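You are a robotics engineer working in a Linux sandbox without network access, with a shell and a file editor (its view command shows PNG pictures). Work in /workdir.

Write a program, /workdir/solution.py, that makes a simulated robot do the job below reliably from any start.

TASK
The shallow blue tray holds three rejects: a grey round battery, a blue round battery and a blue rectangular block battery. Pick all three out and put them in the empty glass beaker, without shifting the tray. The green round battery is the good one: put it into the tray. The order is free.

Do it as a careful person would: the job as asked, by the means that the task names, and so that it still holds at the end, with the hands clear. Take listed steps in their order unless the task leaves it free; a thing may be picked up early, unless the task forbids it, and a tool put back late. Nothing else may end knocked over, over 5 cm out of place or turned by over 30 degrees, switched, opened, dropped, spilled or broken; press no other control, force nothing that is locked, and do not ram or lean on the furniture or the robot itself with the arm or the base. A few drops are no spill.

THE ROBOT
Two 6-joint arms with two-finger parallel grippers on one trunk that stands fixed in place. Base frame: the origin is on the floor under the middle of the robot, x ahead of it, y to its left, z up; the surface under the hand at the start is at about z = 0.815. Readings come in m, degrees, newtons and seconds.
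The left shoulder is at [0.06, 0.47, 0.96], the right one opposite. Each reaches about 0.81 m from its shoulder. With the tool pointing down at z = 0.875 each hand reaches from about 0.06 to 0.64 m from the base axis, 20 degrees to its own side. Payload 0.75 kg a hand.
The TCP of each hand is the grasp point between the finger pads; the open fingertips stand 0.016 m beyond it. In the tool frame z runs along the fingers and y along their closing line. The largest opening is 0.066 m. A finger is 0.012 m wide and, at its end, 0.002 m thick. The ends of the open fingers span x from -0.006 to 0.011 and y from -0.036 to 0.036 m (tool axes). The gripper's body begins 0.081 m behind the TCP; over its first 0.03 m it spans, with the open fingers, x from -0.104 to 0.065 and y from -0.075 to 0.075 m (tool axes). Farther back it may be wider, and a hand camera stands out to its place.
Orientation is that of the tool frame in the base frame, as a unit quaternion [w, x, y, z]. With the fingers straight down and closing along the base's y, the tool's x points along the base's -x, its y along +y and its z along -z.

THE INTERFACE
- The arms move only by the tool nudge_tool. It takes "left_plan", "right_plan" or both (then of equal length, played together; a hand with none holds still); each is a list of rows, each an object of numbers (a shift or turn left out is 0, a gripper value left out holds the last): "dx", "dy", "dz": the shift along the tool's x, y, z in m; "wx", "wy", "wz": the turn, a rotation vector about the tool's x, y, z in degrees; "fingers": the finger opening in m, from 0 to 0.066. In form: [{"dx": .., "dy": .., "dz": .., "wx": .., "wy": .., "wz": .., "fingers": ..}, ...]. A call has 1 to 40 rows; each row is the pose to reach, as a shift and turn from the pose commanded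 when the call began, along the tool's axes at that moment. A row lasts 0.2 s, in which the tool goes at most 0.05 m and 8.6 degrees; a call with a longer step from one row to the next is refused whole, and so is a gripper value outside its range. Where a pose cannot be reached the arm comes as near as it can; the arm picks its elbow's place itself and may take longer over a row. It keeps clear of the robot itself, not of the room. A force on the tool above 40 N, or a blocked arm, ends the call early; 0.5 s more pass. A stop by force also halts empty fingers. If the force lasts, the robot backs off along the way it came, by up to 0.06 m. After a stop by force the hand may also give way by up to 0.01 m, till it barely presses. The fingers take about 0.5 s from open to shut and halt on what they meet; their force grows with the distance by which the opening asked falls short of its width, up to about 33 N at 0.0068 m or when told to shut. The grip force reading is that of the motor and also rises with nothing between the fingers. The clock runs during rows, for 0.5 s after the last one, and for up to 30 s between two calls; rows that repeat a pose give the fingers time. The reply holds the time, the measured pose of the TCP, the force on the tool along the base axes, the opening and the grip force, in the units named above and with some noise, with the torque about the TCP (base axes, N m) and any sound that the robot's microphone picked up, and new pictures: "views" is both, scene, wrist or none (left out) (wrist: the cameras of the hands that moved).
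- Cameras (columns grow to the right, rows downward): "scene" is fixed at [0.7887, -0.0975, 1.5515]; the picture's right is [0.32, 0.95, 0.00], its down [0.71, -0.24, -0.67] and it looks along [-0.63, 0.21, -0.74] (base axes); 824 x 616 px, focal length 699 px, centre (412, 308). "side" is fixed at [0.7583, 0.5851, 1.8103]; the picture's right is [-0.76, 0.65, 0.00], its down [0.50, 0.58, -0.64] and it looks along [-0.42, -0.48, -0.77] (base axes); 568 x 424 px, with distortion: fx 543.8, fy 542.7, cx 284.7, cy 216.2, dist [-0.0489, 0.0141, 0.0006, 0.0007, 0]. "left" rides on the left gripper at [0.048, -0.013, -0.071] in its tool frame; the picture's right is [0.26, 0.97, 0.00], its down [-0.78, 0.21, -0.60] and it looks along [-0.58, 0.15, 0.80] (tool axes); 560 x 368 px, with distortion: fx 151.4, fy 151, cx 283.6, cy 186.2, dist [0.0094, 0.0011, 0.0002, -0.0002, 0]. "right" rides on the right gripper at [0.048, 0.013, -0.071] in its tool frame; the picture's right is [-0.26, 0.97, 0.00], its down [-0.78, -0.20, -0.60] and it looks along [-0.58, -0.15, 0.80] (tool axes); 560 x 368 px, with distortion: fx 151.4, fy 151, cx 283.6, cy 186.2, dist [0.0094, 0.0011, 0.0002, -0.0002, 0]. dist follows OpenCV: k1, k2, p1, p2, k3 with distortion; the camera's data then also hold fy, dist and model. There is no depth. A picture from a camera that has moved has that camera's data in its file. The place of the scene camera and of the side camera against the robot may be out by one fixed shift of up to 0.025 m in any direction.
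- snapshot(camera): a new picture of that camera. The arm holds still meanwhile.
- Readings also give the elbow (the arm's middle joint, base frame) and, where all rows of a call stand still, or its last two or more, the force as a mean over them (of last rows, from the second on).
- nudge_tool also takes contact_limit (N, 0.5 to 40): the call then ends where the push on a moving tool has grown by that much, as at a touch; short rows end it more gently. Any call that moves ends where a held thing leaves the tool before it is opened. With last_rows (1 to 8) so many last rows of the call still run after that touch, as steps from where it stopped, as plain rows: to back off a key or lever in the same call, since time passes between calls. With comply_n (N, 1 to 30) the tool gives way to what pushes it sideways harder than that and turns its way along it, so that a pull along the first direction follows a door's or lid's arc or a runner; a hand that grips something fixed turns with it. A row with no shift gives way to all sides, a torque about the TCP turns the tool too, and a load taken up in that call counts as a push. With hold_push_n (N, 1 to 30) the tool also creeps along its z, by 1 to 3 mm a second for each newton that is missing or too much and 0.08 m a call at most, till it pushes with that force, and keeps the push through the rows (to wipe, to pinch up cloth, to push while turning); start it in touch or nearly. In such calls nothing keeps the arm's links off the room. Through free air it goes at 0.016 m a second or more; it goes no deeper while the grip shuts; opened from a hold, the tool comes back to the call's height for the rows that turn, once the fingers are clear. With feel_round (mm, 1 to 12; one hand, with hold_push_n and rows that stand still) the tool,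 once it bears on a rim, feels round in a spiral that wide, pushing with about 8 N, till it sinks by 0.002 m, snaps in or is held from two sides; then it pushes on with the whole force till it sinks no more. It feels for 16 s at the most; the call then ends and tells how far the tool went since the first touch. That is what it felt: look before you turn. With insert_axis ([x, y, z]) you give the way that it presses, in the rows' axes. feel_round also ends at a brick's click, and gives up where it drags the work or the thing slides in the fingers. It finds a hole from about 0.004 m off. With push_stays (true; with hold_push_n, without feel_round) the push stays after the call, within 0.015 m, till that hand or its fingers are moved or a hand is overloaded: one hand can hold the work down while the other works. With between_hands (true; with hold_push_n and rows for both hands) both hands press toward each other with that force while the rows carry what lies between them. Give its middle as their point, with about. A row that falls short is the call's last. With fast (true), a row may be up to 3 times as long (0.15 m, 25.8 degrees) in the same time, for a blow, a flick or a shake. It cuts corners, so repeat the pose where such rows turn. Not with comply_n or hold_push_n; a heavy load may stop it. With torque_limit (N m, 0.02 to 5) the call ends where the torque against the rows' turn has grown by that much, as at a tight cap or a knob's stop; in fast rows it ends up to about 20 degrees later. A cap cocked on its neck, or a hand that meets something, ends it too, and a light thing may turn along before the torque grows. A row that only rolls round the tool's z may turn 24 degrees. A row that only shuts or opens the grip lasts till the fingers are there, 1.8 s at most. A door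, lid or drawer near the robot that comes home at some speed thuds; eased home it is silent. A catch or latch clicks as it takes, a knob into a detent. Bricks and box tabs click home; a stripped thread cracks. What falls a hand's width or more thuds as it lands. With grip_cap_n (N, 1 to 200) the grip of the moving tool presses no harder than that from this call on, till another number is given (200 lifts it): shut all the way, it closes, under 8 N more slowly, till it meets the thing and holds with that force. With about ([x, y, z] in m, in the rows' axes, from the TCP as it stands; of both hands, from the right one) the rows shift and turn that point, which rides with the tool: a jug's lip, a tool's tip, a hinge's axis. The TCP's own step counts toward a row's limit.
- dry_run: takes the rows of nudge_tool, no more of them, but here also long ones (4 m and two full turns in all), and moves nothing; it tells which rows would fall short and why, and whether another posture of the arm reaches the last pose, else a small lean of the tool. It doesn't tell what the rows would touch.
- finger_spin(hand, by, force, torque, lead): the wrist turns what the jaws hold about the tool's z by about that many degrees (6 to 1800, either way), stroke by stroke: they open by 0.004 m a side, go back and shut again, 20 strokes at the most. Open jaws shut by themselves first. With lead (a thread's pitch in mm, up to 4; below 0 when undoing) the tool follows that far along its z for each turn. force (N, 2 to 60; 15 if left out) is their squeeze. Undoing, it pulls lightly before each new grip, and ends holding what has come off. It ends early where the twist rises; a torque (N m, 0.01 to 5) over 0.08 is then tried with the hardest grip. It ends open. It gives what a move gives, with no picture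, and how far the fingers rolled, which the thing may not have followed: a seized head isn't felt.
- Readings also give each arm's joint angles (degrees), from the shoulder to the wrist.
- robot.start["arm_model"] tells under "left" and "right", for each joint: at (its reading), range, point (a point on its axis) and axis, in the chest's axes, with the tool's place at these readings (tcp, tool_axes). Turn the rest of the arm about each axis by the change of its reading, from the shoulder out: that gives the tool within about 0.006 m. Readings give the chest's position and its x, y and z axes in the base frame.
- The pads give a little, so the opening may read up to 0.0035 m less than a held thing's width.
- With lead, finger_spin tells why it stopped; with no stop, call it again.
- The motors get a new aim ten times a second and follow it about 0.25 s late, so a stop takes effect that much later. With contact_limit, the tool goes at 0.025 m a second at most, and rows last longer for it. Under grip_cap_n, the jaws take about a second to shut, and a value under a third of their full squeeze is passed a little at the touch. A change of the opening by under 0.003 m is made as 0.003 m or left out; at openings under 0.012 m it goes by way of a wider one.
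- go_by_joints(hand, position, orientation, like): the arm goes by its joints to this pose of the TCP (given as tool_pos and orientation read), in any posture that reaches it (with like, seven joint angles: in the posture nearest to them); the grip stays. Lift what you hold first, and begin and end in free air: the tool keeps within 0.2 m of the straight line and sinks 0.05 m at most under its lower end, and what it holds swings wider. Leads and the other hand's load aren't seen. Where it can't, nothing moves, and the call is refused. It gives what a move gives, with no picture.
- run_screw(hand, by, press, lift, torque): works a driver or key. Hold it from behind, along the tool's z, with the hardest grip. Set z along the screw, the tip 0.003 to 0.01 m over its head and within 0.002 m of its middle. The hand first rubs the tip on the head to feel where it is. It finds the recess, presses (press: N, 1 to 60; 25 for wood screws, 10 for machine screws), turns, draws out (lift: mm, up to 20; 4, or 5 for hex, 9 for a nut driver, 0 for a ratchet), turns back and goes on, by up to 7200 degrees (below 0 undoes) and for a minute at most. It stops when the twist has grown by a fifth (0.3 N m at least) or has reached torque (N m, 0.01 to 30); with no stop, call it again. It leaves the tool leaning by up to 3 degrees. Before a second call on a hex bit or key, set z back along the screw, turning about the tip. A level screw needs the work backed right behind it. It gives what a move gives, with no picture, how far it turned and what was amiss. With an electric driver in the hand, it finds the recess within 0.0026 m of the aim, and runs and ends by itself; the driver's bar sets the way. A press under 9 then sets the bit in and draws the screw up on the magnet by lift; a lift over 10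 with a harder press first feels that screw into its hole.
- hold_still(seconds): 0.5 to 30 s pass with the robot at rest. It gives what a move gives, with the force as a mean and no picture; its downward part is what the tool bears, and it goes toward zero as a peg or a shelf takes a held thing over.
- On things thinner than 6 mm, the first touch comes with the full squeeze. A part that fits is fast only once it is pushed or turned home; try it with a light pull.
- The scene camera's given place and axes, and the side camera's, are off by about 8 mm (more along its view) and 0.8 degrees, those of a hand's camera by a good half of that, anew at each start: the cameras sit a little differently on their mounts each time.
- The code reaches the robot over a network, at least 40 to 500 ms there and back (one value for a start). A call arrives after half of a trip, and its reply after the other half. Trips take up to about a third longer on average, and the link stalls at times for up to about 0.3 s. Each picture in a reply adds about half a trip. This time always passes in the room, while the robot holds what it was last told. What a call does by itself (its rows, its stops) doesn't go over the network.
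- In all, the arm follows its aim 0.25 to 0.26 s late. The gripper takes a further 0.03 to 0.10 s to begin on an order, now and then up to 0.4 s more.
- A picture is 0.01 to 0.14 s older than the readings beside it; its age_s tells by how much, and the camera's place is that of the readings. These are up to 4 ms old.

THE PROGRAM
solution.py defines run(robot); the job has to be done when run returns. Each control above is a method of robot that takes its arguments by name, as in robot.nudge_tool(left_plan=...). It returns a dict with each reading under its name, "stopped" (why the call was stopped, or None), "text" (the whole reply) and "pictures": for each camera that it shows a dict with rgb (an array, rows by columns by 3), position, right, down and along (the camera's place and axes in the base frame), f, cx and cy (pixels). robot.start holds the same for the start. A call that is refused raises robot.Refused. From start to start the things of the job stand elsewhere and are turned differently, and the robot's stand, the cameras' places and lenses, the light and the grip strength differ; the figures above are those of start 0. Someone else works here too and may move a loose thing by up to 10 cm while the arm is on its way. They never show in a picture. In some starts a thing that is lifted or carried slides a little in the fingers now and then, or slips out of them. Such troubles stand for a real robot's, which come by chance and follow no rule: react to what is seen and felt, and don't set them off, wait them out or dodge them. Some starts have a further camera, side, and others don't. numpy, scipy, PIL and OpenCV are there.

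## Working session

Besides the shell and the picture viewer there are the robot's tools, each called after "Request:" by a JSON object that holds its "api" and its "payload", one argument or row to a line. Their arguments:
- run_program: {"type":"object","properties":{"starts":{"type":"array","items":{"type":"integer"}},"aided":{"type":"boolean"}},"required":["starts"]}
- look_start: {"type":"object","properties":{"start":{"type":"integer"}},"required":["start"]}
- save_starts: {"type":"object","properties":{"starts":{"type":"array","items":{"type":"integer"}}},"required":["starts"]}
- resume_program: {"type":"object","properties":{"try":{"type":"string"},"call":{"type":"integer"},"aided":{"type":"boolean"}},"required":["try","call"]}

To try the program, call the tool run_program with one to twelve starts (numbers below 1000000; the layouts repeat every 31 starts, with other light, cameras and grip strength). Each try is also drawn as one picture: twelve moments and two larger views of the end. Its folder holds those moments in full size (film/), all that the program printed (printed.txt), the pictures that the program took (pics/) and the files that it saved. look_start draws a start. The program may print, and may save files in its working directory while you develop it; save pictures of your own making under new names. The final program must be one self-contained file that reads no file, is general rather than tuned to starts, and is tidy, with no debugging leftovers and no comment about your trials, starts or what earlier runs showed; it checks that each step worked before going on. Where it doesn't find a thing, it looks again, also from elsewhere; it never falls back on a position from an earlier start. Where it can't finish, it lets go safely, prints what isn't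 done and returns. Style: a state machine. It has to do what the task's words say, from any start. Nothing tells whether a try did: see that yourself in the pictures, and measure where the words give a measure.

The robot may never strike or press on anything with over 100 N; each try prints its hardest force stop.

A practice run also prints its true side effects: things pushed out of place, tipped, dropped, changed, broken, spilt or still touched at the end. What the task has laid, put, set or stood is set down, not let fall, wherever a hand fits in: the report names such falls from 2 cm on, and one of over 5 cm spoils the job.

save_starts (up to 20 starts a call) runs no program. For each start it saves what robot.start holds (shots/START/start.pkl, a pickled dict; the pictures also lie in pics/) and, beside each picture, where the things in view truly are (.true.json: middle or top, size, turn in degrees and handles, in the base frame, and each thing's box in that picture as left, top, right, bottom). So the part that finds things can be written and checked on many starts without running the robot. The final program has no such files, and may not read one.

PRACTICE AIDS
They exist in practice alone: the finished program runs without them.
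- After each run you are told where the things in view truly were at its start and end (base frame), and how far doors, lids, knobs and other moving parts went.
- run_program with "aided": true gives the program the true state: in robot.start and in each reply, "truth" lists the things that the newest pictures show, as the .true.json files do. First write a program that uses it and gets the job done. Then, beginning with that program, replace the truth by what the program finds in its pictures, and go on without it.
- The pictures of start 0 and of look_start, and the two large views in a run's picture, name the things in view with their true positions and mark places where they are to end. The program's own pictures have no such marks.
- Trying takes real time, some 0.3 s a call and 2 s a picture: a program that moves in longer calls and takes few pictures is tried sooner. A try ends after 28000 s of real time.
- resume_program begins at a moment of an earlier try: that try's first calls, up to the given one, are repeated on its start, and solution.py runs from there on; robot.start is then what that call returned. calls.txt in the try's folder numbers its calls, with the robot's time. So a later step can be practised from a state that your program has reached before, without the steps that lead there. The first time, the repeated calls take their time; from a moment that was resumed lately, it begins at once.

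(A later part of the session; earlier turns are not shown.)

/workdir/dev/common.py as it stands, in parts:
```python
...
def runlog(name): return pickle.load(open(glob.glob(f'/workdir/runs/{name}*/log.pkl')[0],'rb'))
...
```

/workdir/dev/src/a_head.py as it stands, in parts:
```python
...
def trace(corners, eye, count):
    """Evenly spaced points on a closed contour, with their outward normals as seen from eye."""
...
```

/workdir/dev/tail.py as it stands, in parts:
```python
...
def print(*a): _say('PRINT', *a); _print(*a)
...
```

Request:
{"api": "run_program", "payload": {
  "starts": [2,8,9,11,12,13],
  "aided": true
}}

```text
start 2: the program ran to its end; ended at 285 s after 134 calls; force stops 0; side effects: none; picture: runs/013_start2/film.png
truly, at the start (base frame, m): block battery middle [0.599, 0.037, 0.843], turned 0.0 degrees; lab beaker middle [0.46, 0.101, 0.862], turned -103.0 degrees; rechargeable battery middle [0.59, -0.034, 0.826], turned 0.0 degrees; rechargeable battery middle [0.59, -0.002, 0.826], turned 0.0 degrees; rechargeable battery middle [0.514, -0.226, 0.822], turned -114.0 degrees; battery tray top [0.59, 0.0, 0.818], turned -90.0 degrees; index card middle [0.47, 0.97, 0.816], turned -90.0 degrees; bead cup middle [0.71, 0.77, 0.858], turned -90.0 degrees; battery tray middle [0.59, 0.0, 0.824], turned -90.0 degrees
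truly, at the end (base frame, m): block battery middle [0.453, 0.094, 0.828], turned 118.0 degrees; lab beaker middle [0.457, 0.092, 0.862], turned -104.0 degrees; rechargeable battery middle [0.464, 0.078, 0.851], turned 27.0 degrees; rechargeable battery middle [0.459, 0.092, 0.843], turned -10.0 degrees; rechargeable battery middle [0.577, -0.021, 0.826], turned -136.0 degrees; battery tray top [0.59, 0.0, 0.818], turned -90.0 degrees
truly, parts that move: tester spring contact slides from 0 (shut) to 4 (open) mm: -0 at the start, -0 to -0 on the way, -0 at the end; test key slides from 0 (shut) to 2 (open) mm: -0 at the start, -0 to -0 on the way, -0 at the end; right spring contact slides from 0 (shut) to 4 (open) mm: -0 at the start, -0 to -0 on the way, -0 at the end; left spring contact slides from 0 (shut) to 4 (open) mm: -0 at the start, -0 to -0 on the way, -0 at the end; kitchen scale tare button slides from 0 (shut) to 2 (open) mm: -0 at the start, -0 to -0 on the way, -0 at the end; charger switch turns from -12 (shut) to 12 (open) degrees: -12 at the start, -12 to -12 on the way, -12 at the end; spray bottle trigger turns from 0 (shut) to 20 (open) degrees: -0 at the start, -0 to -0 on the way, -0 at the end
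Done: the three rejects are in the beaker and the green battery is in the tray.

start 8: the program ran to its end; ended at 236 s after 120 calls; force stops 0; side effects: none; picture: runs/013_start8/film.png
truly, at the start (base frame, m): block battery middle [0.499, 0.137, 0.843], turned 0.0 degrees; lab beaker middle [0.368, 0.21, 0.862], turned 16.0 degrees; rechargeable battery middle [0.49, 0.066, 0.826], turned 0.0 degrees; rechargeable battery middle [0.49, 0.098, 0.826], turned 0.0 degrees; rechargeable battery middle [0.344, 0.003, 0.822], turned 87.0 degrees; battery tray top [0.49, 0.1, 0.818], turned -90.0 degrees; battery tray middle [0.49, 0.1, 0.824], turned -90.0 degrees; cross screwdriver middle [0.55, -0.13, 0.83], turned -84.0 degrees; tester spring contact middle [0.571, 0.207, 0.841], slid to -0.0 (shut 0.0, open 0.004); battery tester middle [0.62, 0.2, 0.829], turned -98.0 degrees; test key middle [0.642, 0.197, 0.844], slid to -0.0 (shut 0.0, open 0.002)
truly, at the end (base frame, m): lab beaker middle [0.364, 0.215, 0.862], turned 18.0 degrees; rechargeable battery middle [0.371, 0.22, 0.836], turned -8.0 degrees; rechargeable battery middle [0.484, 0.107, 0.826], turned 133.0 degrees; battery tray top [0.49, 0.099, 0.818], turned -90.0 degrees; spray bottle trigger middle [0.64, -0.423, 1.04], turned to -0.0 degrees (shut 0.0, open 20.0); music kit middle [0.359, -0.684, 0.827], turned -90.0 degrees; spray bottle middle [0.627, -0.389, 0.95], turned 110.0 degrees; kitchen scale tare button middle [0.564, 0.515, 0.834], slid to -0.0 (shut 0.0, open 0.002); plywood offcut middle [0.57, 0.46, 0.818], turned -40.0 degrees; tester spring contact middle [0.571, 0.207, 0.841], slid to -0.0 (shut 0.0, open 0.004)
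truly, parts that move: tester spring contact slides from 0 (shut) to 4 (open) mm: -0 at the start, -0 to -0 on the way, -0 at the end; test key slides from 0 (shut) to 2 (open) mm: -0 at the start, -0 to -0 on the way, -0 at the end; kitchen scale tare button slides from 0 (shut) to 2 (open) mm: -0 at the start, -0 to -0 on the way, -0 at the end; spray bottle trigger turns from 0 (shut) to 20 (open) degrees: -0 at the start, -0 to -0 on the way, -0 at the end; left spring contact slides from 0 (shut) to 4 (open) mm: -0 at the start, -0 to -0 on the way, -0 at the end; charger switch turns from -12 (shut) to 12 (open) degrees: -12 at the start, -12 to -12 on the way, -12 at the end
Done: the three rejects are in the beaker and the green battery is in the tray.

start 9: the program ran to its end; ended at 295 s after 128 calls; force stops 0; side effects: none; picture: runs/013_start9/film.png
truly, at the start (base frame, m): block battery middle [0.549, 0.037, 0.843], turned 0.0 degrees; lab beaker middle [0.347, -0.021, 0.862], turned -120.0 degrees; rechargeable battery middle [0.54, -0.034, 0.826], turned 0.0 degrees; rechargeable battery middle [0.54, -0.002, 0.826], turned 0.0 degrees; rechargeable battery middle [0.395, -0.277, 0.822], turned 94.0 degrees; battery tray top [0.54, 0.0, 0.818], turned -90.0 degrees; cross screwdriver middle [0.6, -0.23, 0.83], turned -84.0 degrees; battery tray middle [0.54, 0.0, 0.824], turned -90.0 degrees; tester spring contact middle [0.621, 0.107, 0.841], slid to -0.0 (shut 0.0, open 0.004)
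truly, at the end (base frame, m): block battery middle [0.35, -0.021, 0.828], turned -91.0 degrees; lab beaker middle [0.349, -0.025, 0.862], turned -122.0 degrees; rechargeable battery middle [0.351, -0.039, 0.852], turned 15.0 degrees; rechargeable battery middle [0.347, -0.021, 0.843], turned 57.0 degrees; rechargeable battery middle [0.545, 0.002, 0.826], turned 48.0 degrees; battery tray top [0.54, 0.0, 0.818], turned -90.0 degrees; kitchen scale tare button middle [0.614, 0.415, 0.834], slid to -0.0 (shut 0.0, open 0.002); spray bottle trigger middle [0.69, -0.523, 1.04], turned to -0.0 degrees (shut 0.0, open 20.0); plywood offcut middle [0.62, 0.36, 0.818], turned -40.0 degrees; spray bottle middle [0.677, -0.489, 0.95], turned 110.0 degrees
truly, parts that move: tester spring contact slides from 0 (shut) to 4 (open) mm: -0 at the start, -0 to -0 on the way, -0 at the end; kitchen scale tare button slides from 0 (shut) to 2 (open) mm: -0 at the start, -0 to -0 on the way, -0 at the end; spray bottle trigger turns from 0 (shut) to 20 (open) degrees: -0 at the start, -0 to -0 on the way, -0 at the end; test key slides from 0 (shut) to 2 (open) mm: -0 at the start, -0 to -0 on the way, -0 at the end; right spring contact slides from 0 (shut) to 4 (open) mm: -0 at the start, -0 to -0 on the way, -0 at the end; left spring contact slides from 0 (shut) to 4 (open) mm: -0 at the start, -0 to -0 on the way, -0 at the end; charger switch turns from -12 (shut) to 12 (open) degrees: -12 at the start, -12 to -12 on the way, -12 at the end
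Setback: the green battery is no longer where it was
Done: the three rejects are in the beaker and the green battery is in the tray.

start 11: the program ran to its end; ended at 255 s after 118 calls; force stops 0; side effects: none; picture: runs/013_start11/film.png
truly, at the start (base frame, m): block battery middle [0.549, 0.137, 0.843], turned 0.0 degrees; lab beaker middle [0.369, 0.073, 0.862], turned -70.0 degrees; rechargeable battery middle [0.54, 0.066, 0.826], turned 0.0 degrees; rechargeable battery middle [0.54, 0.098, 0.826], turned 0.0 degrees; rechargeable battery middle [0.388, -0.046, 0.822], turned -95.0 degrees; battery tray top [0.54, 0.1, 0.818], turned -90.0 degrees; battery tray middle [0.54, 0.1, 0.824], turned -90.0 degrees; tester spring contact middle [0.621, 0.207, 0.841], slid to -0.0 (shut 0.0, open 0.004); cross screwdriver middle [0.6, -0.13, 0.83], turned -84.0 degrees; battery tester middle [0.67, 0.2, 0.829], turned -98.0 degrees
truly, at the end (base frame, m): block battery middle [0.352, 0.072, 0.843], turned 42.0 degrees; lab beaker middle [0.364, 0.075, 0.862], turned -71.0 degrees; rechargeable battery middle [0.368, 0.085, 0.871], turned -15.0 degrees; rechargeable battery middle [0.538, 0.107, 0.826], turned 85.0 degrees; battery tray top [0.54, 0.099, 0.818], turned -90.0 degrees; music kit middle [0.409, -0.684, 0.827], turned -90.0 degrees; spray bottle trigger middle [0.69, -0.423, 1.04], turned to -0.0 degrees (shut 0.0, open 20.0); kitchen scale tare button middle [0.614, 0.515, 0.834], slid to -0.0 (shut 0.0, open 0.002); plywood offcut middle [0.62, 0.46, 0.818], turned -40.0 degrees; spray bottle middle [0.677, -0.389, 0.95], turned 110.0 degrees
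truly, parts that move: tester spring contact slides from 0 (shut) to 4 (open) mm: -0 at the start, -0 to -0 on the way, -0 at the end; kitchen scale tare button slides from 0 (shut) to 2 (open) mm: -0 at the start, -0 to -0 on the way, -0 at the end; spray bottle trigger turns from 0 (shut) to 20 (open) degrees: -0 at the start, -0 to -0 on the way, -0 at the end; test key slides from 0 (shut) to 2 (open) mm: -0 at the start, -0 to -0 on the way, -0 at the end; right spring contact slides from 0 (shut) to 4 (open) mm: -0 at the start, -0 to -0 on the way, -0 at the end; left spring contact slides from 0 (shut) to 4 (open) mm: -0 at the start, -0 to -0 on the way, -0 at the end; charger switch turns from -12 (shut) to 12 (open) degrees: -12 at the start, -12 to -12 on the way, -12 at the end
Done: the three rejects are in the beaker and the green battery is in the tray.

start 12: the program ran to its end; ended at 235 s after 116 calls; force stops 0; side effects: none; picture: runs/013_start12/film.png
truly, at the start (base frame, m): block battery middle [0.499, 0.037, 0.843], turned 0.0 degrees; lab beaker middle [0.284, 0.048, 0.862], turned -14.0 degrees; rechargeable battery middle [0.49, -0.034, 0.826], turned 0.0 degrees; rechargeable battery middle [0.49, -0.002, 0.826], turned 0.0 degrees; rechargeable battery middle [0.433, -0.109, 0.822], turned 18.0 degrees; battery tray top [0.49, 0.0, 0.818], turned -90.0 degrees; cross screwdriver middle [0.55, -0.23, 0.83], turned -84.0 degrees; battery tray middle [0.49, 0.0, 0.824], turned -90.0 degrees; tester spring contact middle [0.571, 0.107, 0.841], slid to -0.0 (shut 0.0, open 0.004); failed print middle [0.66, -0.13, 0.823], turned -90.0 degrees; printed gear middle [0.67, -0.2, 0.826], turned -90.0 degrees
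truly, at the end (base frame, m): block battery middle [0.283, 0.048, 0.828], turned 24.0 degrees; lab beaker middle [0.285, 0.053, 0.862], turned -15.0 degrees; rechargeable battery middle [0.309, 0.055, 0.844], turned 69.0 degrees; rechargeable battery middle [0.285, 0.044, 0.843], turned -8.0 degrees; rechargeable battery middle [0.481, -0.013, 0.826], turned 62.0 degrees; battery tray top [0.49, 0.001, 0.818], turned -90.0 degrees; spray bottle trigger middle [0.64, -0.523, 1.04], turned to -0.0 degrees (shut 0.0, open 20.0); kitchen scale tare button middle [0.564, 0.415, 0.834], slid to -0.0 (shut 0.0, open 0.002); spray bottle middle [0.627, -0.489, 0.95], turned 110.0 degrees; plywood offcut middle [0.57, 0.36, 0.818], turned -40.0 degrees; cross screwdriver middle [0.55, -0.23, 0.83], turned -84.0 degrees
truly, parts that move: tester spring contact slides from 0 (shut) to 4 (open) mm: -0 at the start, -0 to -0 on the way, -0 at the end; kitchen scale tare button slides from 0 (shut) to 2 (open) mm: -0 at the start, -0 to -0 on the way, -0 at the end; spray bottle trigger turns from 0 (shut) to 20 (open) degrees: -0 at the start, -0 to -0 on the way, -0 at the end; test key slides from 0 (shut) to 2 (open) mm: -0 at the start, -0 to -0 on the way, -0 at the end; right spring contact slides from 0 (shut) to 4 (open) mm: -0 at the start, -0 to -0 on the way, -0 at the end; charger switch turns from -12 (shut) to 12 (open) degrees: -12 at the start, -12 to -12 on the way, -12 at the end
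Done: the three rejects are in the beaker and the green battery is in the tray.

start 13: the program ran to its end; ended at 358 s after 137 calls; force stops 0; side effects: none; picture: runs/013_start13/film.png
truly, at the start (base frame, m): block battery middle [0.499, 0.037, 0.843], turned 0.0 degrees; lab beaker middle [0.38, -0.028, 0.862], turned 166.0 degrees; rechargeable battery middle [0.49, -0.034, 0.826], turned 0.0 degrees; rechargeable battery middle [0.49, -0.002, 0.826], turned 0.0 degrees; rechargeable battery middle [0.34, -0.185, 0.822], turned -163.0 degrees; battery tray top [0.49, 0.0, 0.818], turned -90.0 degrees; cross screwdriver middle [0.55, -0.23, 0.83], turned -84.0 degrees; battery tray middle [0.49, 0.0, 0.824], turned -90.0 degrees; tester spring contact middle [0.571, 0.107, 0.841], slid to -0.0 (shut 0.0, open 0.004); battery tester middle [0.62, 0.1, 0.829], turned -98.0 degrees; test key middle [0.642, 0.097, 0.844], slid to -0.0 (shut 0.0, open 0.002); failed print middle [0.66, -0.13, 0.823], turned -90.0 degrees
truly, at the end (base frame, m): block battery middle [0.375, -0.031, 0.843], turned -31.0 degrees; lab beaker middle [0.381, -0.017, 0.862], turned 166.0 degrees; rechargeable battery middle [0.386, -0.003, 0.844], turned -68.0 degrees; rechargeable battery middle [0.383, -0.017, 0.826], turned -30.0 degrees; rechargeable battery middle [0.492, -0.006, 0.826], turned 107.0 degrees; battery tray top [0.49, -0.003, 0.818], turned -90.0 degrees; spray bottle trigger middle [0.64, -0.523, 1.04], turned to -0.0 degrees (shut 0.0, open 20.0); spray bottle middle [0.627, -0.489, 0.95], turned 110.0 degrees; plywood offcut middle [0.57, 0.36, 0.818], turned -40.0 degrees; cross screwdriver middle [0.55, -0.23, 0.83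], turned -84.0 degrees
truly, parts that move: tester spring contact slides from 0 (shut) to 4 (open) mm: -0 at the start, -0 to -0 on the way, -0 at the end; test key slides from 0 (shut) to 2 (open) mm: -0 at the start, -0 to -0 on the way, -0 at the end; kitchen scale tare button slides from 0 (shut) to 2 (open) mm: -0 at the start, -0 to -0 on the way, -0 at the end; spray bottle trigger turns from 0 (shut) to 20 (open) degrees: -0 at the start, -0 to -0 on the way, -0 at the end; right spring contact slides from 0 (shut) to 4 (open) mm: -0 at the start, -0 to -0 on the way, -0 at the end; left spring contact slides from 0 (shut) to 4 (open) mm: -0 at the start, -0 to -0 on the way, -0 at the end
Setback: the blue battery is no longer where it was
Done: the three rejects are in the beaker and the green battery is in the tray.
```

```bash
cd /workdir/dev; python rep.py 013; grep -h "sink left" /workdir/runs/013*/trace.txt | cut -c1-90
```

```text
013_start2 135 | l:block 10.5/48/0, l:blue 9.6/37/-10, r:grey 9.9/36/5, r:green 4.3/36/0 | drops 1.6/20 0.5/0 4.8/40 0.9/35
      beaker@35[-3. -5.  0.] beaker@56[ 2. -5. -1.] held 24:[-2.  0.  2.]-16 82:[-4.  0.  2.]-8 stops 114:2.2
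013_start8 121 | l:block 18.2/23/15, l:blue 2.1/6/0, l:grey 2.2/12/0, l:green 0.8/6/0 | drops 0.2/0 1.2/0 1.3/0 0.0/5
      tray@50[ 0. -1.  0.] beaker@36[-3.  4.  0.] stops 24:2.7
013_start9 129 | l:block 3.7/36/0, r:blue 3.7/36/5, r:grey 3.5/30/0, r:green 2.4/24/0, r:green 2.5/30/0 | drops 0.7/10 0.4/0 1.0/0 0.0/30
      beaker@36[ 5. -1.  0.] beaker@59[-2. -1. -2.] held 52:[-6.  0.  5.]0 stops 35:3.0
       [97] Setback: the green battery is no longer where it was
013_start11 119 | l:block 2.1/18/0, l:blue 2.5/18/0, l:grey 2.7/24/0, l:green 5.4/10/-10 | drops 0.4/10 1.0/0 1.2/0 0.8/8
      tray@71[ 0. -1.  0.] beaker@32[-5.  2.  0.] held 25:[-3.  0.  0.]-8 stops 43:2.2 56:1.9 111:5.5
013_start12 117 | l:block 2.8/30/0, l:blue 3.0/24/-5, r:grey 2.5/18/0, r:green 1.3/18/0 | drops 0.4/10 0.7/0 1.2/10 0.4/15
      tray@69[0. 1. 0.] beaker@34[2. 4. 0.] held 26:[-3.  0.  1.]-8
013_start13 138 | l:block 3.0/18/0, l:blue 8.4/16/15, l:blue 9.0/16/15, r:grey 4.9/12/-10, r:green 2.6/30/0 | drops 0.6/10 1.7/10 1.5/20 0.7/32
      tray@63[ 0. -3.  0.] beaker@31[-1.  6.  0.] beaker@97[1. 5. 0.] held 93:[ 3.  0. -1.]16 94:[ 4.  0. -4.]24 stops 47:9.5 72:4.5 129:2.3
       [48] Setback: the blue battery is no longer where it was
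[20]   sink left 0.5 off [1.4 1.3 0.5] lag [-2.2  -0.18] 
[31]   sink left -1.3 off [-0.3  0.3 -1.3] lag [-2.2  -0.17] 
[43]   sink left 2.2 off [ 0.3 -1.8  2.2] lag [-2.2  -0.65] STUCK
[56]   sink left 1.9 off [0.7 0.  1.9] lag [-2.2  -0.49] STUCK
[70]   sink left -1.2 off [ 0.7 -1.1 -1.2] lag [-2.2  -0.56] 
[83]   sink left 0.7 off [-0.8  1.3  0.7] lag [-2.2  -0.37] 
[101]   sink left 1.1 off [-2.  -0.8  1.1] lag [-2.2   0.01] 
[111]   sink left 5.5 off [ 1.9 -2.3  5.5] lag [-2.2  -0.26] STUCK
[22]   sink left 1.1 off [-0.4  1.2  1.1] lag [-2.2  -0.52] 
[33]   sink left 0.3 off [-1.3  1.3  0.3] lag [-2.2  -0.28] 
[45]   sink left 0.3 off [-0.9 -0.6  0.3] lag [-2.2  -0.35] 
[56]   sink left -2.2 off [ 0.   1.1 -2.2] lag [-2.2  -0.04] 
[68]   sink left 1.4 off [1.8 2.  1.4] lag [-2.2 -0.3] 
[81]   sink left -1.2 off [ 0.8 -0.5 -1.2] lag [-2.78 -0.38] 
[99]   sink left 0.6 off [ 1.6 -0.5  0.6] lag [-2.2  -0.46] 
[109]   sink left 0.9 off [-0.2  2.3  0.9] lag [-2.2  -0.47] 
[21]   sink left 0.2 off [ 0.5 -0.   0.2] lag [-2.2  -0.34] 
[30]   sink left 1.2 off [ 0.1 -1.4  1.2] lag [-2.2   0.07] 
[47]   sink left 9.5 off [ 0.5 -0.6  9.5] lag [-2.2  -0.68] STUCK
[62]   sink left -0.8 off [-0.8  0.9 -0.8] lag [-2.2  -0.92] 
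[72]   sink left 4.5 off [ 0.2 -1.9  4.5] lag [-2.2  -0.38] STUCK
[88]   sink left 1.0 off [-1.1 -1.5  1. ] lag [-2.2  -0.84] 
[101]   sink left 1.3 off [1.2 0.9 1.3] lag [-2.2 -0.2] 
[119]   sink left 1.5 off [2.  0.7 1.5] lag [-2.34 -0.18] 
[129]   sink left 2.3 off [1.  0.6 2.3] lag [-2.2  -0.38] STUCK
[20]   sink left 1.2 off [ 1.2 -1.3  1.2] lag [-2.2  -0.89] 
[34]   sink left 0.8 off [ 1.9 -0.3  0.8] lag [-2.2  -0.48] 
[44]   sink left 0.5 off [0.8 1.  0.5] lag [-2.2  -0.13] 
[55]   sink left -10.7 off [ -1.9   1.8 -10.7] lag [-2.2 -1.9] 
[78]   sink left 0.9 off [0.4 0.3 0.9] lag [-2.2  -1.43] 
[91]   sink left 0.5 off [-1.2  0.6  0.5] lag [-2.2  -0.94] 
[114]   sink left 2.2 off [-0.7  1.8  2.2] lag [-2.2  -0.36] STUCK
[126]   sink left 0.2 off [0.7 1.9 0.2] lag [-2.2  -0.98] 
[24]   sink left 2.7 off [-1.5 -0.7  2.7] lag [-2.96 -0.28] STUCK
[35]   sink left 1.1 off [-0.2  0.5  1.1] lag [-2.2  -0.22] 
[49]   sink left -0.0 off [-0.1 -1.6 -0. ] lag [-2.2  -0.58] 
[60]   sink left 1.0 off [0.  2.1 1. ] lag [-2.2  -0.21] 
[72]   sink left 0.2 off [-0.9  0.   0.2] lag [-2.2 -0.2] 
[83]   sink left 1.7 off [-0.6  0.6  1.7] lag [-2.2  -0.08] 
[101]   sink left 1.1 off [0.1 0.2 1.1] lag [-2.2 -0.4] 
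[113]   sink left 0.2 off [-0.9 -0.9  0.2] lag [-2.2  -0.41] 
[25]   sink left -2.0 off [-1.5  0.6 -2. ] lag [-2.2  -0.43] 
[35]   sink left 3.0 off [ 0.3 -1.4  3. ] lag [-2.2  -0.27] STUCK
[49]   sink left -0.4 off [-0.8  2.2 -0.4] lag [-2.2  -0.71] 
[60]   sink left 1.8 off [1.1 0.  1.8] lag [-2.38 -0.45] 
[71]   sink left -0.2 off [ 1.7  2.3 -0.2] lag [-2.2  -0.45] 
[82]   sink left -2.2 off [-0.5 -1.4 -2.2] lag [-2.92 -0.  ] 
[112]   sink left 0.6 off [-0.  -2.1  0.6] lag [-2.2  -0.38] 
[122]   sink left 0.9 off [2.6 0.7 0.9] lag [-2.2  -0.28] 
```

View /workdir/runs/013_start13/film.png

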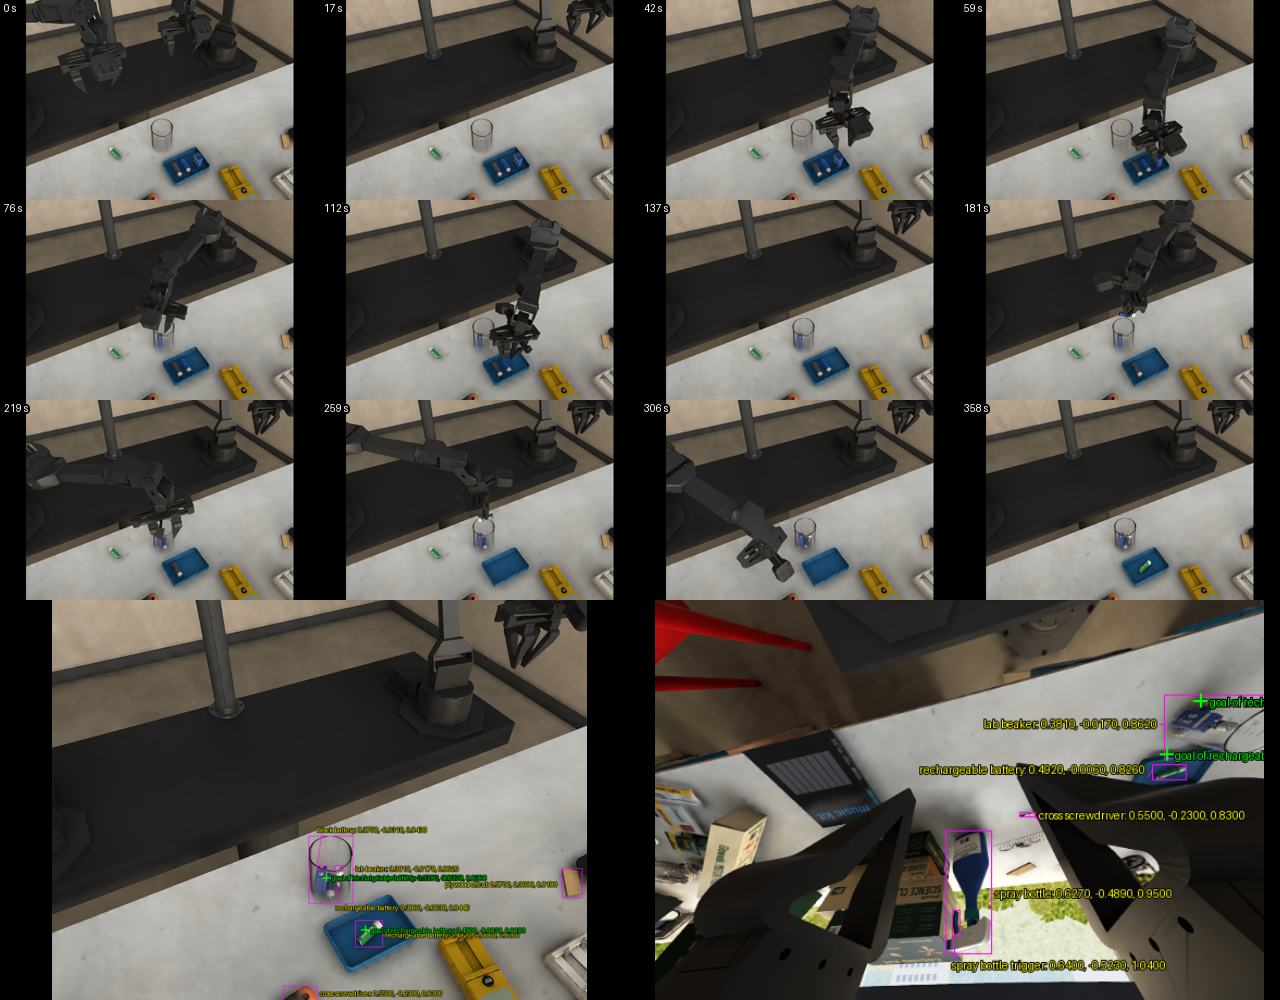

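```bash
cd /workdir/dev; cat > seg.py <<'EOF'
# python seg.py RUN a b : trace lines and per-call joint data
from lib import *
run,a,b=sys.argv[1],int(sys.argv[2]),int(sys.argv[3]); log=runlog(run)
T=open(glob.glob(f'/workdir/runs/{run}*/trace.txt')[0]).read().split('\n')
hand=sys.argv[4] if len(sys.argv)>4 else None
for i in range(a,b+1):
    n,r,k=log[i]
    if hand and hand+'_tool_pos' in r: print(f'  <{i}> t{r["t"]:.1f}',np.array(r[hand+'_tool_pos'])*1000,'F',r[hand+'_wrist_force'],'w',r[hand+'_grip_width'],'q',np.array(r[hand+'_joint angles'])[[0,1,3,4,5,6]])
    for l in T:
        if l.startswith(f'[{i}]'): print(l[:190])
EOF
python seg.py 013_start13 36 64 left
```

```text
  <36> t92.1 [ 276.5  424.1 1088.3] F [7.1, -2.2, 1.2] w 0.0237 q [ 11.  -27.3 110.8   1.1  94.3  11. ]
[36]   travel right [ 392.  -82. 1030.] miss [ 0.6 -0.1  2.5] lag [ 0.19 -0.27 -0.54  0.09  0.11  0.19] [1 1 0 1 1 1]
[36]   refine beaker [376.5 -11.7 862.5] -0.0 moved [-0.2 -0.6] skew [ 0.2 -0.   0. ] share 0.95
[36]   accept beaker 0.94 True armskew [ 0.3 -0.4  1.4]
[36] == VERIFY -> CHOOSE right block battery t 92 w 0.0659  [('battery', [0.49, 0.0, 0.824]), ('lab bea', [0.379, -0.022, 0.862])]
  <37> t97.7 [ 276.   424.2 1088.4] F [6.6, -1.8, 0.8] w 0.0237 q [ 10.9 -27.4 110.8   1.2  94.4  11. ]
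[37]   travel right [ 280. -423. 1085.] miss [-1.3  0.1  4.8] lag [-0.25 -1.39  0.15 -0.11  0.08 -0.44] [0 0 1 0 1 0]
[37] == CHOOSE -> APPROACH left blue battery t 98 w 0.0237 cost 8.4 lean 16 roll 15 
  <38> t106.7 [466.3  22.8 993. ] F [-22.1, 22.2, -9.3] w 0.0267 q [  45.5   44.6   35.5    6.8   83.8 -134.9]
  <39> t109.4 [487.4   1.4 900.5] F [4.0, -4.2, 6.4] w 0.0267 q [  45.5   53.8   35.8    7.1   73.9 -136.4]
[39]   travel left [487.   2. 901.] miss [ 0.8 -0.6  1.1] lag [-0.14 -0.79  0.81 -0.12 -0.71  0.  ] [0 1 1 0 0 1]
[39]   refine tray [489.7   1.  824. ] 5.7 moved [ 4.4 -1.8] skew [-0.5 -0.2 -1.8] share 1.0
[39]   accept tray 0.58 True armskew [ 1.3  1.2 -0.9]
[39]   refine blue battery [484.9   0.5 825.5] 5.8 moved [-5.2  0.7] skew [-0. -0. -0.] share 0.65
[39]   accept blue battery 0.66 True armskew [ 1.3  1.2 -0.9]
[39] == APPROACH -> GRASP left blue battery t 109 w 0.0267  
  <40> t112.3 [479.9   6.6 864.2] F [-10.8, 11.3, 1.7] w 0.0267 q [  45.3   56.9   36.2    8.1   75.  -136.8]
[40]   creep 0.028 off [-0.4  2.3 24. ] lean 2.9 lag [ 0.01 -0.69  0.05 -0.21 -0.17  0.04] [1 1 1 0 1 1]
[40]   refine tray [490.3   2.  824. ] 5.7 moved [0.6 1. ] skew [ 0.6 -0.1 -0.1] share 1.0
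[40]   accept tray 1.0 True armskew [ 1.8  1.1 -1. ]
[40]   refine blue battery [489.5   0.6 825.5] 6.0 moved [-0.   1.1] skew [-0.  0.  0.] share 0.71
[40]   accept blue battery 0.96 True armskew [ 1.8  1.1 -1. ]
  <41> t114.5 [486.    2.7 852.2] F [-15.7, 15.2, 1.4] w 0.0267 q [  45.1   58.2   36.3    8.4   72.2 -137.4]
[41]   creep 0.012 off [ 1.4 -2.  12.7] lean 1.4 lag [ 0.06 -0.78  0.35 -0.27 -1.    0.24] [1 1 1 0 0 1]
[41]   refine tray [490.    0.9 824. ] 5.7 moved [-0.3 -1.1] skew [-0.2 -0.  -0.1] share 1.0
[41]   accept tray 1.0 True armskew [ 1.6  1.1 -1.1]
[41]   refine blue battery [482.9  -1.5 825.5] 6.9 moved [-6.3 -1. ] skew [-0.  0. -0.] share 0.49
[41]   accept blue battery 0.88 True armskew [ 1.6  1.1 -1.1]
  <42> t116.2 [479.8   2.9 848.5] F [-9.6, 10.2, 1.3] w 0.0267 q [  45.5   58.2   36.7    8.3   72.9 -136.9]
[42]   line_up False off [1.6 0.6 9. ] lag [-0.26 -0.71 -0.3   0.06 -0.   -0.17] [0 1 1 1 1 0]
  <43> t117.8 [481.1  -1.5 848.4] F [8.5, -7.2, 4.2] w 0.0267 q [  45.8   58.2   36.8    8.1   71.5 -136.9]
[43]   line_up False off [ 3.1 -3.9  9.3] lag [-0.14 -0.84 -0.22 -0.11 -0.19 -0.12] [0 1 1 1 0 0]
  <44> t119.3 [478.4   1.2 847.2] F [-7.8, 7.5, 0.7] w 0.0267 q [  45.8   58.2   36.9    8.1   72.6 -137.1]
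[44]   line_up False off [ 0.2 -1.1  7.7] lag [ 0.11 -0.68 -0.63 -0.09  0.13  0.06] [1 1 1 1 1 1]
  <45> t120.6 [478.4   1.3 847. ] F [1.1, -2.5, 4.3] w 0.0267 q [  45.8   58.3   36.9    8.1   72.6 -137.2]
  <46> t121.9 [477.3   3.1 840.5] F [-10.3, 10.6, 0.1] w 0.0267 q [  45.8   58.3   38.1    8.1   71.9 -137.4]
  <47> t123.0 [478.7   1.7 849. ] F [-16.9, 17.3, -3.4] w 0.0267 q [  45.7   58.3   36.5    8.1   73.1 -137.4]
[47]   sink left 9.5 off [ 0.5 -0.6  9.5] lag [-2.2  -0.68] STUCK
  <48> t124.5 [480.3   0.3 853.7] F [-12.0, 12.3, -4.8] w 0.0267 q [  45.7   58.3   35.6    8.2   73.4 -137.1]
[48]   lift lag [-0.02 -2.62  0.88  0.08 -0.89 -0.05]
[48] PRINT Setback: the blue battery is no longer where it was
[48] == GRASP -> SURVEY left blue battery t 124 w 0.0267  [('battery', [0.49, 0.0, 0.824]), ('lab bea', [0.379, -0.022, 0.862])]
  <49> t133.4 [ 294.9  387.1 1078.8] F [8.7, -4.4, 2.0] w 0.0267 q [ 18.  -21.7 108.4   1.7  91.8   1.3]
  <50> t136.3 [ 278.5  423.6 1088.3] F [9.7, -3.4, 4.0] w 0.0267 q [ 11.  -25.8 109.7   1.1  95.6  11. ]
[50]   travel left [ 280.  423. 1085.] miss [-1.5  0.6  4.9] lag [ 0.23 -1.07 -0.08 -0.1   0.36 -0.21] [1 0 1 1 1 0]
  <53> t143.0 [459.8  65.2 992.9] F [-18.4, 17.7, -7.3] w 0.0657 q [ 43.3  35.3  51.7   5.8  79.3 117.2]
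[53]   travel left [460.  65. 994.] miss [-0.1  0.5  0.4] lag [-0.2  -0.14 -1.21 -0.    0.46 -0.27] [0 1 0 0 1 0]
[53]   refine blue battery [495.4   4.7 825.5] 4.8 moved [-0.3  0.4] skew [-0.  0.  0.] share 0.67
[53]   accept blue battery 0.87 True armskew [ 1.6  1.1 -1.1]
[53] == SURVEY -> CHOOSE left blue battery t 143 w 0.0657  
[53] == CHOOSE -> APPROACH left blue battery t 143 w 0.0657 cost 9.0 lean 16 roll 15 
  <54> t152.6 [467.   32.  993.3] F [1.6, -0.9, 3.5] w 0.0267 q [  45.    43.1   38.     6.3   83.6 -103.5]
  <55> t156.3 [490.1   7.9 900.6] F [1.6, -1.3, 4.9] w 0.0267 q [  45.1   53.9   35.5    6.5   75.1 -129.9]
[55]   travel left [490.   8. 901.] miss [ 0.3 -0.6  1. ] lag [-0.05 -0.51  0.25 -0.32 -0.33  0.41] [0 1 1 0 0 1]
[55]   refine tray [491.    0.7 824. ] 5.8 moved [ 1.  -0.2] skew [-0.  -0.  -0.2] share 1.0
[55]   accept tray 0.59 True armskew [ 1.6  1.1 -1.3]
[55]   refine blue battery [490.5  -0.1 825.5] 7.1 moved [ 0.2 -0.7] skew [-0.  0.  0.] share 0.74
[55]   accept blue battery 0.72 True armskew [ 1.6  1.1 -1.3]
[55] == APPROACH -> GRASP left blue battery t 156 w 0.0267  
  <56> t159.3 [486.2   2.4 861.9] F [9.1, -8.0, 3.8] w 0.0267 q [  45.9   57.5   35.6    5.9   73.  -127.3]
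[56]   creep 0.028 off [ 1.2 -0.7 22.1] lean 1.5 lag [-0.08 -0.78 -0.28  0.11  0.15 -0.25] [0 1 1 1 0 0]
[56]   refine tray [490.1   0.7 824. ] 5.9 moved [-0.9  0. ] skew [-0.2  0.   0.1] share 1.0
[56]   accept tray 1.0 True armskew [ 1.4  1.1 -1.2]
[56]   refine blue battery [489.5  -0.5 825.5] 6.3 moved [-0.1 -0.4] skew [-0.  0.  0.] share 0.71
[56]   accept blue battery 0.84 True armskew [ 1.4  1.1 -1.2]
  <57> t161.5 [485.    1.1 852.1] F [-17.6, 18.2, -0.1] w 0.0267 q [  46.1   58.4   35.6    5.7   72.5 -127.2]
[57]   creep 0.012 off [ 0.9 -1.5 12.1] lean 2.1 lag [ 0.   -0.92  0.07 -0.04 -0.34 -0.18] [0 1 1 1 0 0]
[57]   refine tray [489.9   0.8 824. ] 5.8 moved [-0.2  0.1] skew [ 0.1 -0.   0.1] share 1.0
[57]   accept tray 1.0 True armskew [ 1.4  1.1 -1.1]
[57]   refine blue battery [488.9  -0.5 825.5] 6.3 moved [-0.3 -0.1] skew [-0.  0.  0.] share 0.65
[57]   accept blue battery 0.87 True armskew [ 1.4  1.1 -1.1]
[57]   line_up True off [ 1.4 -1.3 12.7] lag [ 0.   -0.92  0.07 -0.04 -0.34 -0.18] [0 1 1 1 0 0]
  <58> t163.0 [484.5   1.1 845.5] F [-4.8, 4.5, 3.0] w 0.0267 q [  46.1   59.2   35.2    5.9   72.6 -127.2]
  <59> t164.3 [484.3   1.9 843.5] F [-23.1, 24.1, -0.2] w 0.0267 q [  46.1   59.6   34.7    5.8   73.1 -127.2]
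  <60> t165.6 [484.3   1.8 843.5] F [-11.8, 12.4, 1.4] w 0.0267 q [  46.1   59.7   34.6    5.8   73.2 -127.2]
  <61> t166.9 [483.7   2.4 839. ] F [8.8, -9.4, 3.9] w 0.0267 q [  46.1   59.7   35.4    5.8   72.5 -127.2]
  <62> t168.1 [483.    3.1 838.7] F [-12.5, 13.0, -0.7] w 0.0267 q [  46.1   59.7   35.4    5.7   72.8 -127.2]
[62]   sink left -0.8 off [-0.8  0.9 -0.8] lag [-2.2  -0.92] 
  <63> t171.0 [483.6   3.1 837. ] F [13.9, -13.2, 0.9] w 0.0129 q [  46.1   59.7   35.8    5.7   72.3 -127.2]
  <64> t172.7 [482.9   3.4 836.1] F [3.9, -4.5, -3.9] w 0.0129 q [  46.1   59.7   36.     5.8   72.2 -127.2]
```

```bash
cd /workdir/dev; python seg.py 013_start2 50 56 left; echo; python seg.py 013_start11 104 113 left
```

```text
  <50> t116.4 [455.8  92.5 948.1] F [-4.0, 3.9, 1.7] w 0.013 q [ 43.4  48.2  35.8   0.5 100.2  23.4]
[50]   creep 0.05178661833131742 off [-2.4  2.8 42.7] lean 5.1 lag [-0.25 -2.93  1.6   0.34 -0.89 -0.3 ] [0 1 1 1 1 0]
[50]   held ([1.1, 0.0, 20.6], 'was', [2.8, 0.0, 19.5], 'turn', 0.0)
[50]   refine beaker [454.3  91.4 862.5] -0.0 moved [-0.9 -0.9] skew [0.9 0.  0. ] share 0.82
[50]   accept beaker 0.45 True armskew [2.6 0.9 0.4]
  <51> t119.0 [454.5  89.1 905.9] F [-1.5, 1.6, 3.5] w 0.013 q [44.  51.9 37.  -0.1 98.1 23.7]
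[51]   creep 0.012 off [-2.3 -0.3  0.5] lean 7.8 lag [ 0.15 -2.37  0.17 -0.18 -0.35 -0.15] [0 1 1 1 0 0]
  <52> t120.2 [454.9  86.4 903.2] F [-2.8, 3.2, 3.6] w 0.013 q [44.2 52.3 36.6 -0.1 97.8 23.8]
[52]   line_up False off [-2.4 -2.6 -2.5] lag [ 0.05 -3.05  0.98 -0.13 -0.88  0.06] [1 1 1 1 0 1]
  <53> t121.5 [455.3  87.6 901.4] F [3.3, -4.2, 3.3] w 0.013 q [44.1 52.4 36.9 -0.1 97.6 23.8]
[53]   line_up False off [-2.  -1.4 -4.3] lag [ 0.26 -2.94  0.42 -0.04 -0.25  0.39] [1 1 1 1 1 1]
  <54> t122.8 [456.4  89.8 900. ] F [-2.8, 1.2, 1.0] w 0.013 q [43.9 52.4 37.2 -0.1 97.6 23.5]
[54]   line_up False off [-0.9  0.9 -5.7] lag [ 0.29 -3.1   0.42 -0.13 -0.42  0.28] [1 1 1 1 1 1]
  <55> t123.6 [455.6  90.6 894.9] F [-24.7, 23.8, -3.9] w 0.013 q [43.8 53.2 36.8 -0.1 98.  23.5]
[55]   sink left -10.7 off [ -1.9   1.8 -10.7] lag [-2.2 -1.9] 
  <56> t125.1 [456.   90.8 894.7] F [-2.1, -0.3, 3.1] w 0.0199 q [43.8 53.3 36.7 -0.1 98.1 23.5]

  <104> t212.4 [383.1 -41.8 838.1] F [7.5, -13.6, -7.1] w 0.0128 q [ 61.2  57.4  40.  -10.8  76.5 150.6]
[104]   lift lag [ 0.04 -3.04 -0.68 -0.05  0.14  0.1 ]
[104] == GRASP -> CARRY left green battery t 212 w 0.0128  [('battery', [0.54, 0.099, 0.824]), ('lab bea', [0.364, 0.075, 0.862])]
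  <105> t221.2 [492.2  89.8 994.8] F [-21.3, 20.0, -9.6] w 0.0128 q [ 43.2  42.3  38.3  -5.4  89.7 -26.9]
  <106> t225.3 [526.4  89.  896.7] F [7.2, -6.0, 6.3] w 0.0128 q [ 40.8  50.1  42.5  -5.   77.6 -48.5]
[106]   travel left [526.  89. 902.] miss [ 0.2  0.3 -3.7] lag [ 0.08 -0.86  0.05  0.08 -0.27 -0.07] [1 1 1 1 0 0]
[106]   held ([4.7, 0.0, 12.8], 'was', [2.7, -0.0, 12.9], 'turn', 0.0)
[106]   refine tray [537.8  93.7 824. ] 3.1 moved [ 1.7 -1.5] skew [ 0.5 -2.   0.8] share 1.0
[106]   accept tray 0.57 True armskew [ 1.6 -0.6  3.7]
[106] == CARRY -> RELEASE left green battery t 225 w 0.0128 cost 0.8 lean 8 roll 8 
  <107> t227.9 [528.3  89.1 870.1] F [-16.0, 14.7, 0.2] w 0.0128 q [ 41.3  52.4  43.3  -7.   75.6 -47.5]
[107]   creep 0.03 off [ 0.1 -0.  30.2] lean 0.7 lag [-0.23 -0.45 -0.64  0.37 -0.24 -0.19] [0 1 1 1 0 0]
[107]   held ([4.7, 0.0, 12.8], 'was', [4.7, 0.0, 12.8], 'turn', 0.0)
[107]   refine tray [538.3  93.4 824. ] 2.9 moved [ 0.6 -0.4] skew [-0.  0.  0.] share 1.0
[107]   accept tray 1.0 True armskew [ 1.6 -0.6  3.7]
  <108> t230.0 [531.3  86.4 853.5] F [-4.8, 5.2, 3.6] w 0.0128 q [ 41.5  54.1  43.2  -7.6  73.6 -47. ]
[108]   creep 0.012 off [ 2.8 -2.3 13.6] lean 0.4 lag [-0.13 -0.26 -0.77  0.05  0.06 -0.09] [0 1 1 1 0 0]
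[108]   line_up True off [ 2.8 -2.3 13.5] lag [-0.13 -0.26 -0.77  0.05  0.06 -0.09] [0 1 1 1 0 0]
  <109> t231.2 [530.1  86.9 845. ] F [-9.2, 8.3, 2.7] w 0.0128 q [ 41.5  54.8  43.5  -7.5  73.2 -46.9]
  <110> t232.4 [530.   87.5 841.5] F [-8.7, 8.5, 1.6] w 0.0128 q [ 41.5  55.3  43.2  -7.6  73.4 -46.9]
  <111> t233.3 [530.6  86.3 845.5] F [-6.3, 5.2, 0.8] w 0.0128 q [ 41.6  55.3  42.5  -7.5  74.1 -46.9]
[111]   sink left 5.5 off [ 1.9 -2.3  5.5] lag [-2.2  -0.26] STUCK
  <112> t235.1 [530.2  86.7 844.7] F [-15.3, 12.7, -3.1] w 0.02 q [ 41.6  55.2  42.7  -7.5  73.9 -46.9]
  <113> t236.6 [530.7  86.7 844.8] F [12.9, -10.3, -1.7] w 0.02 q [ 41.6  55.3  42.6  -7.6  73.8 -46.9]
```

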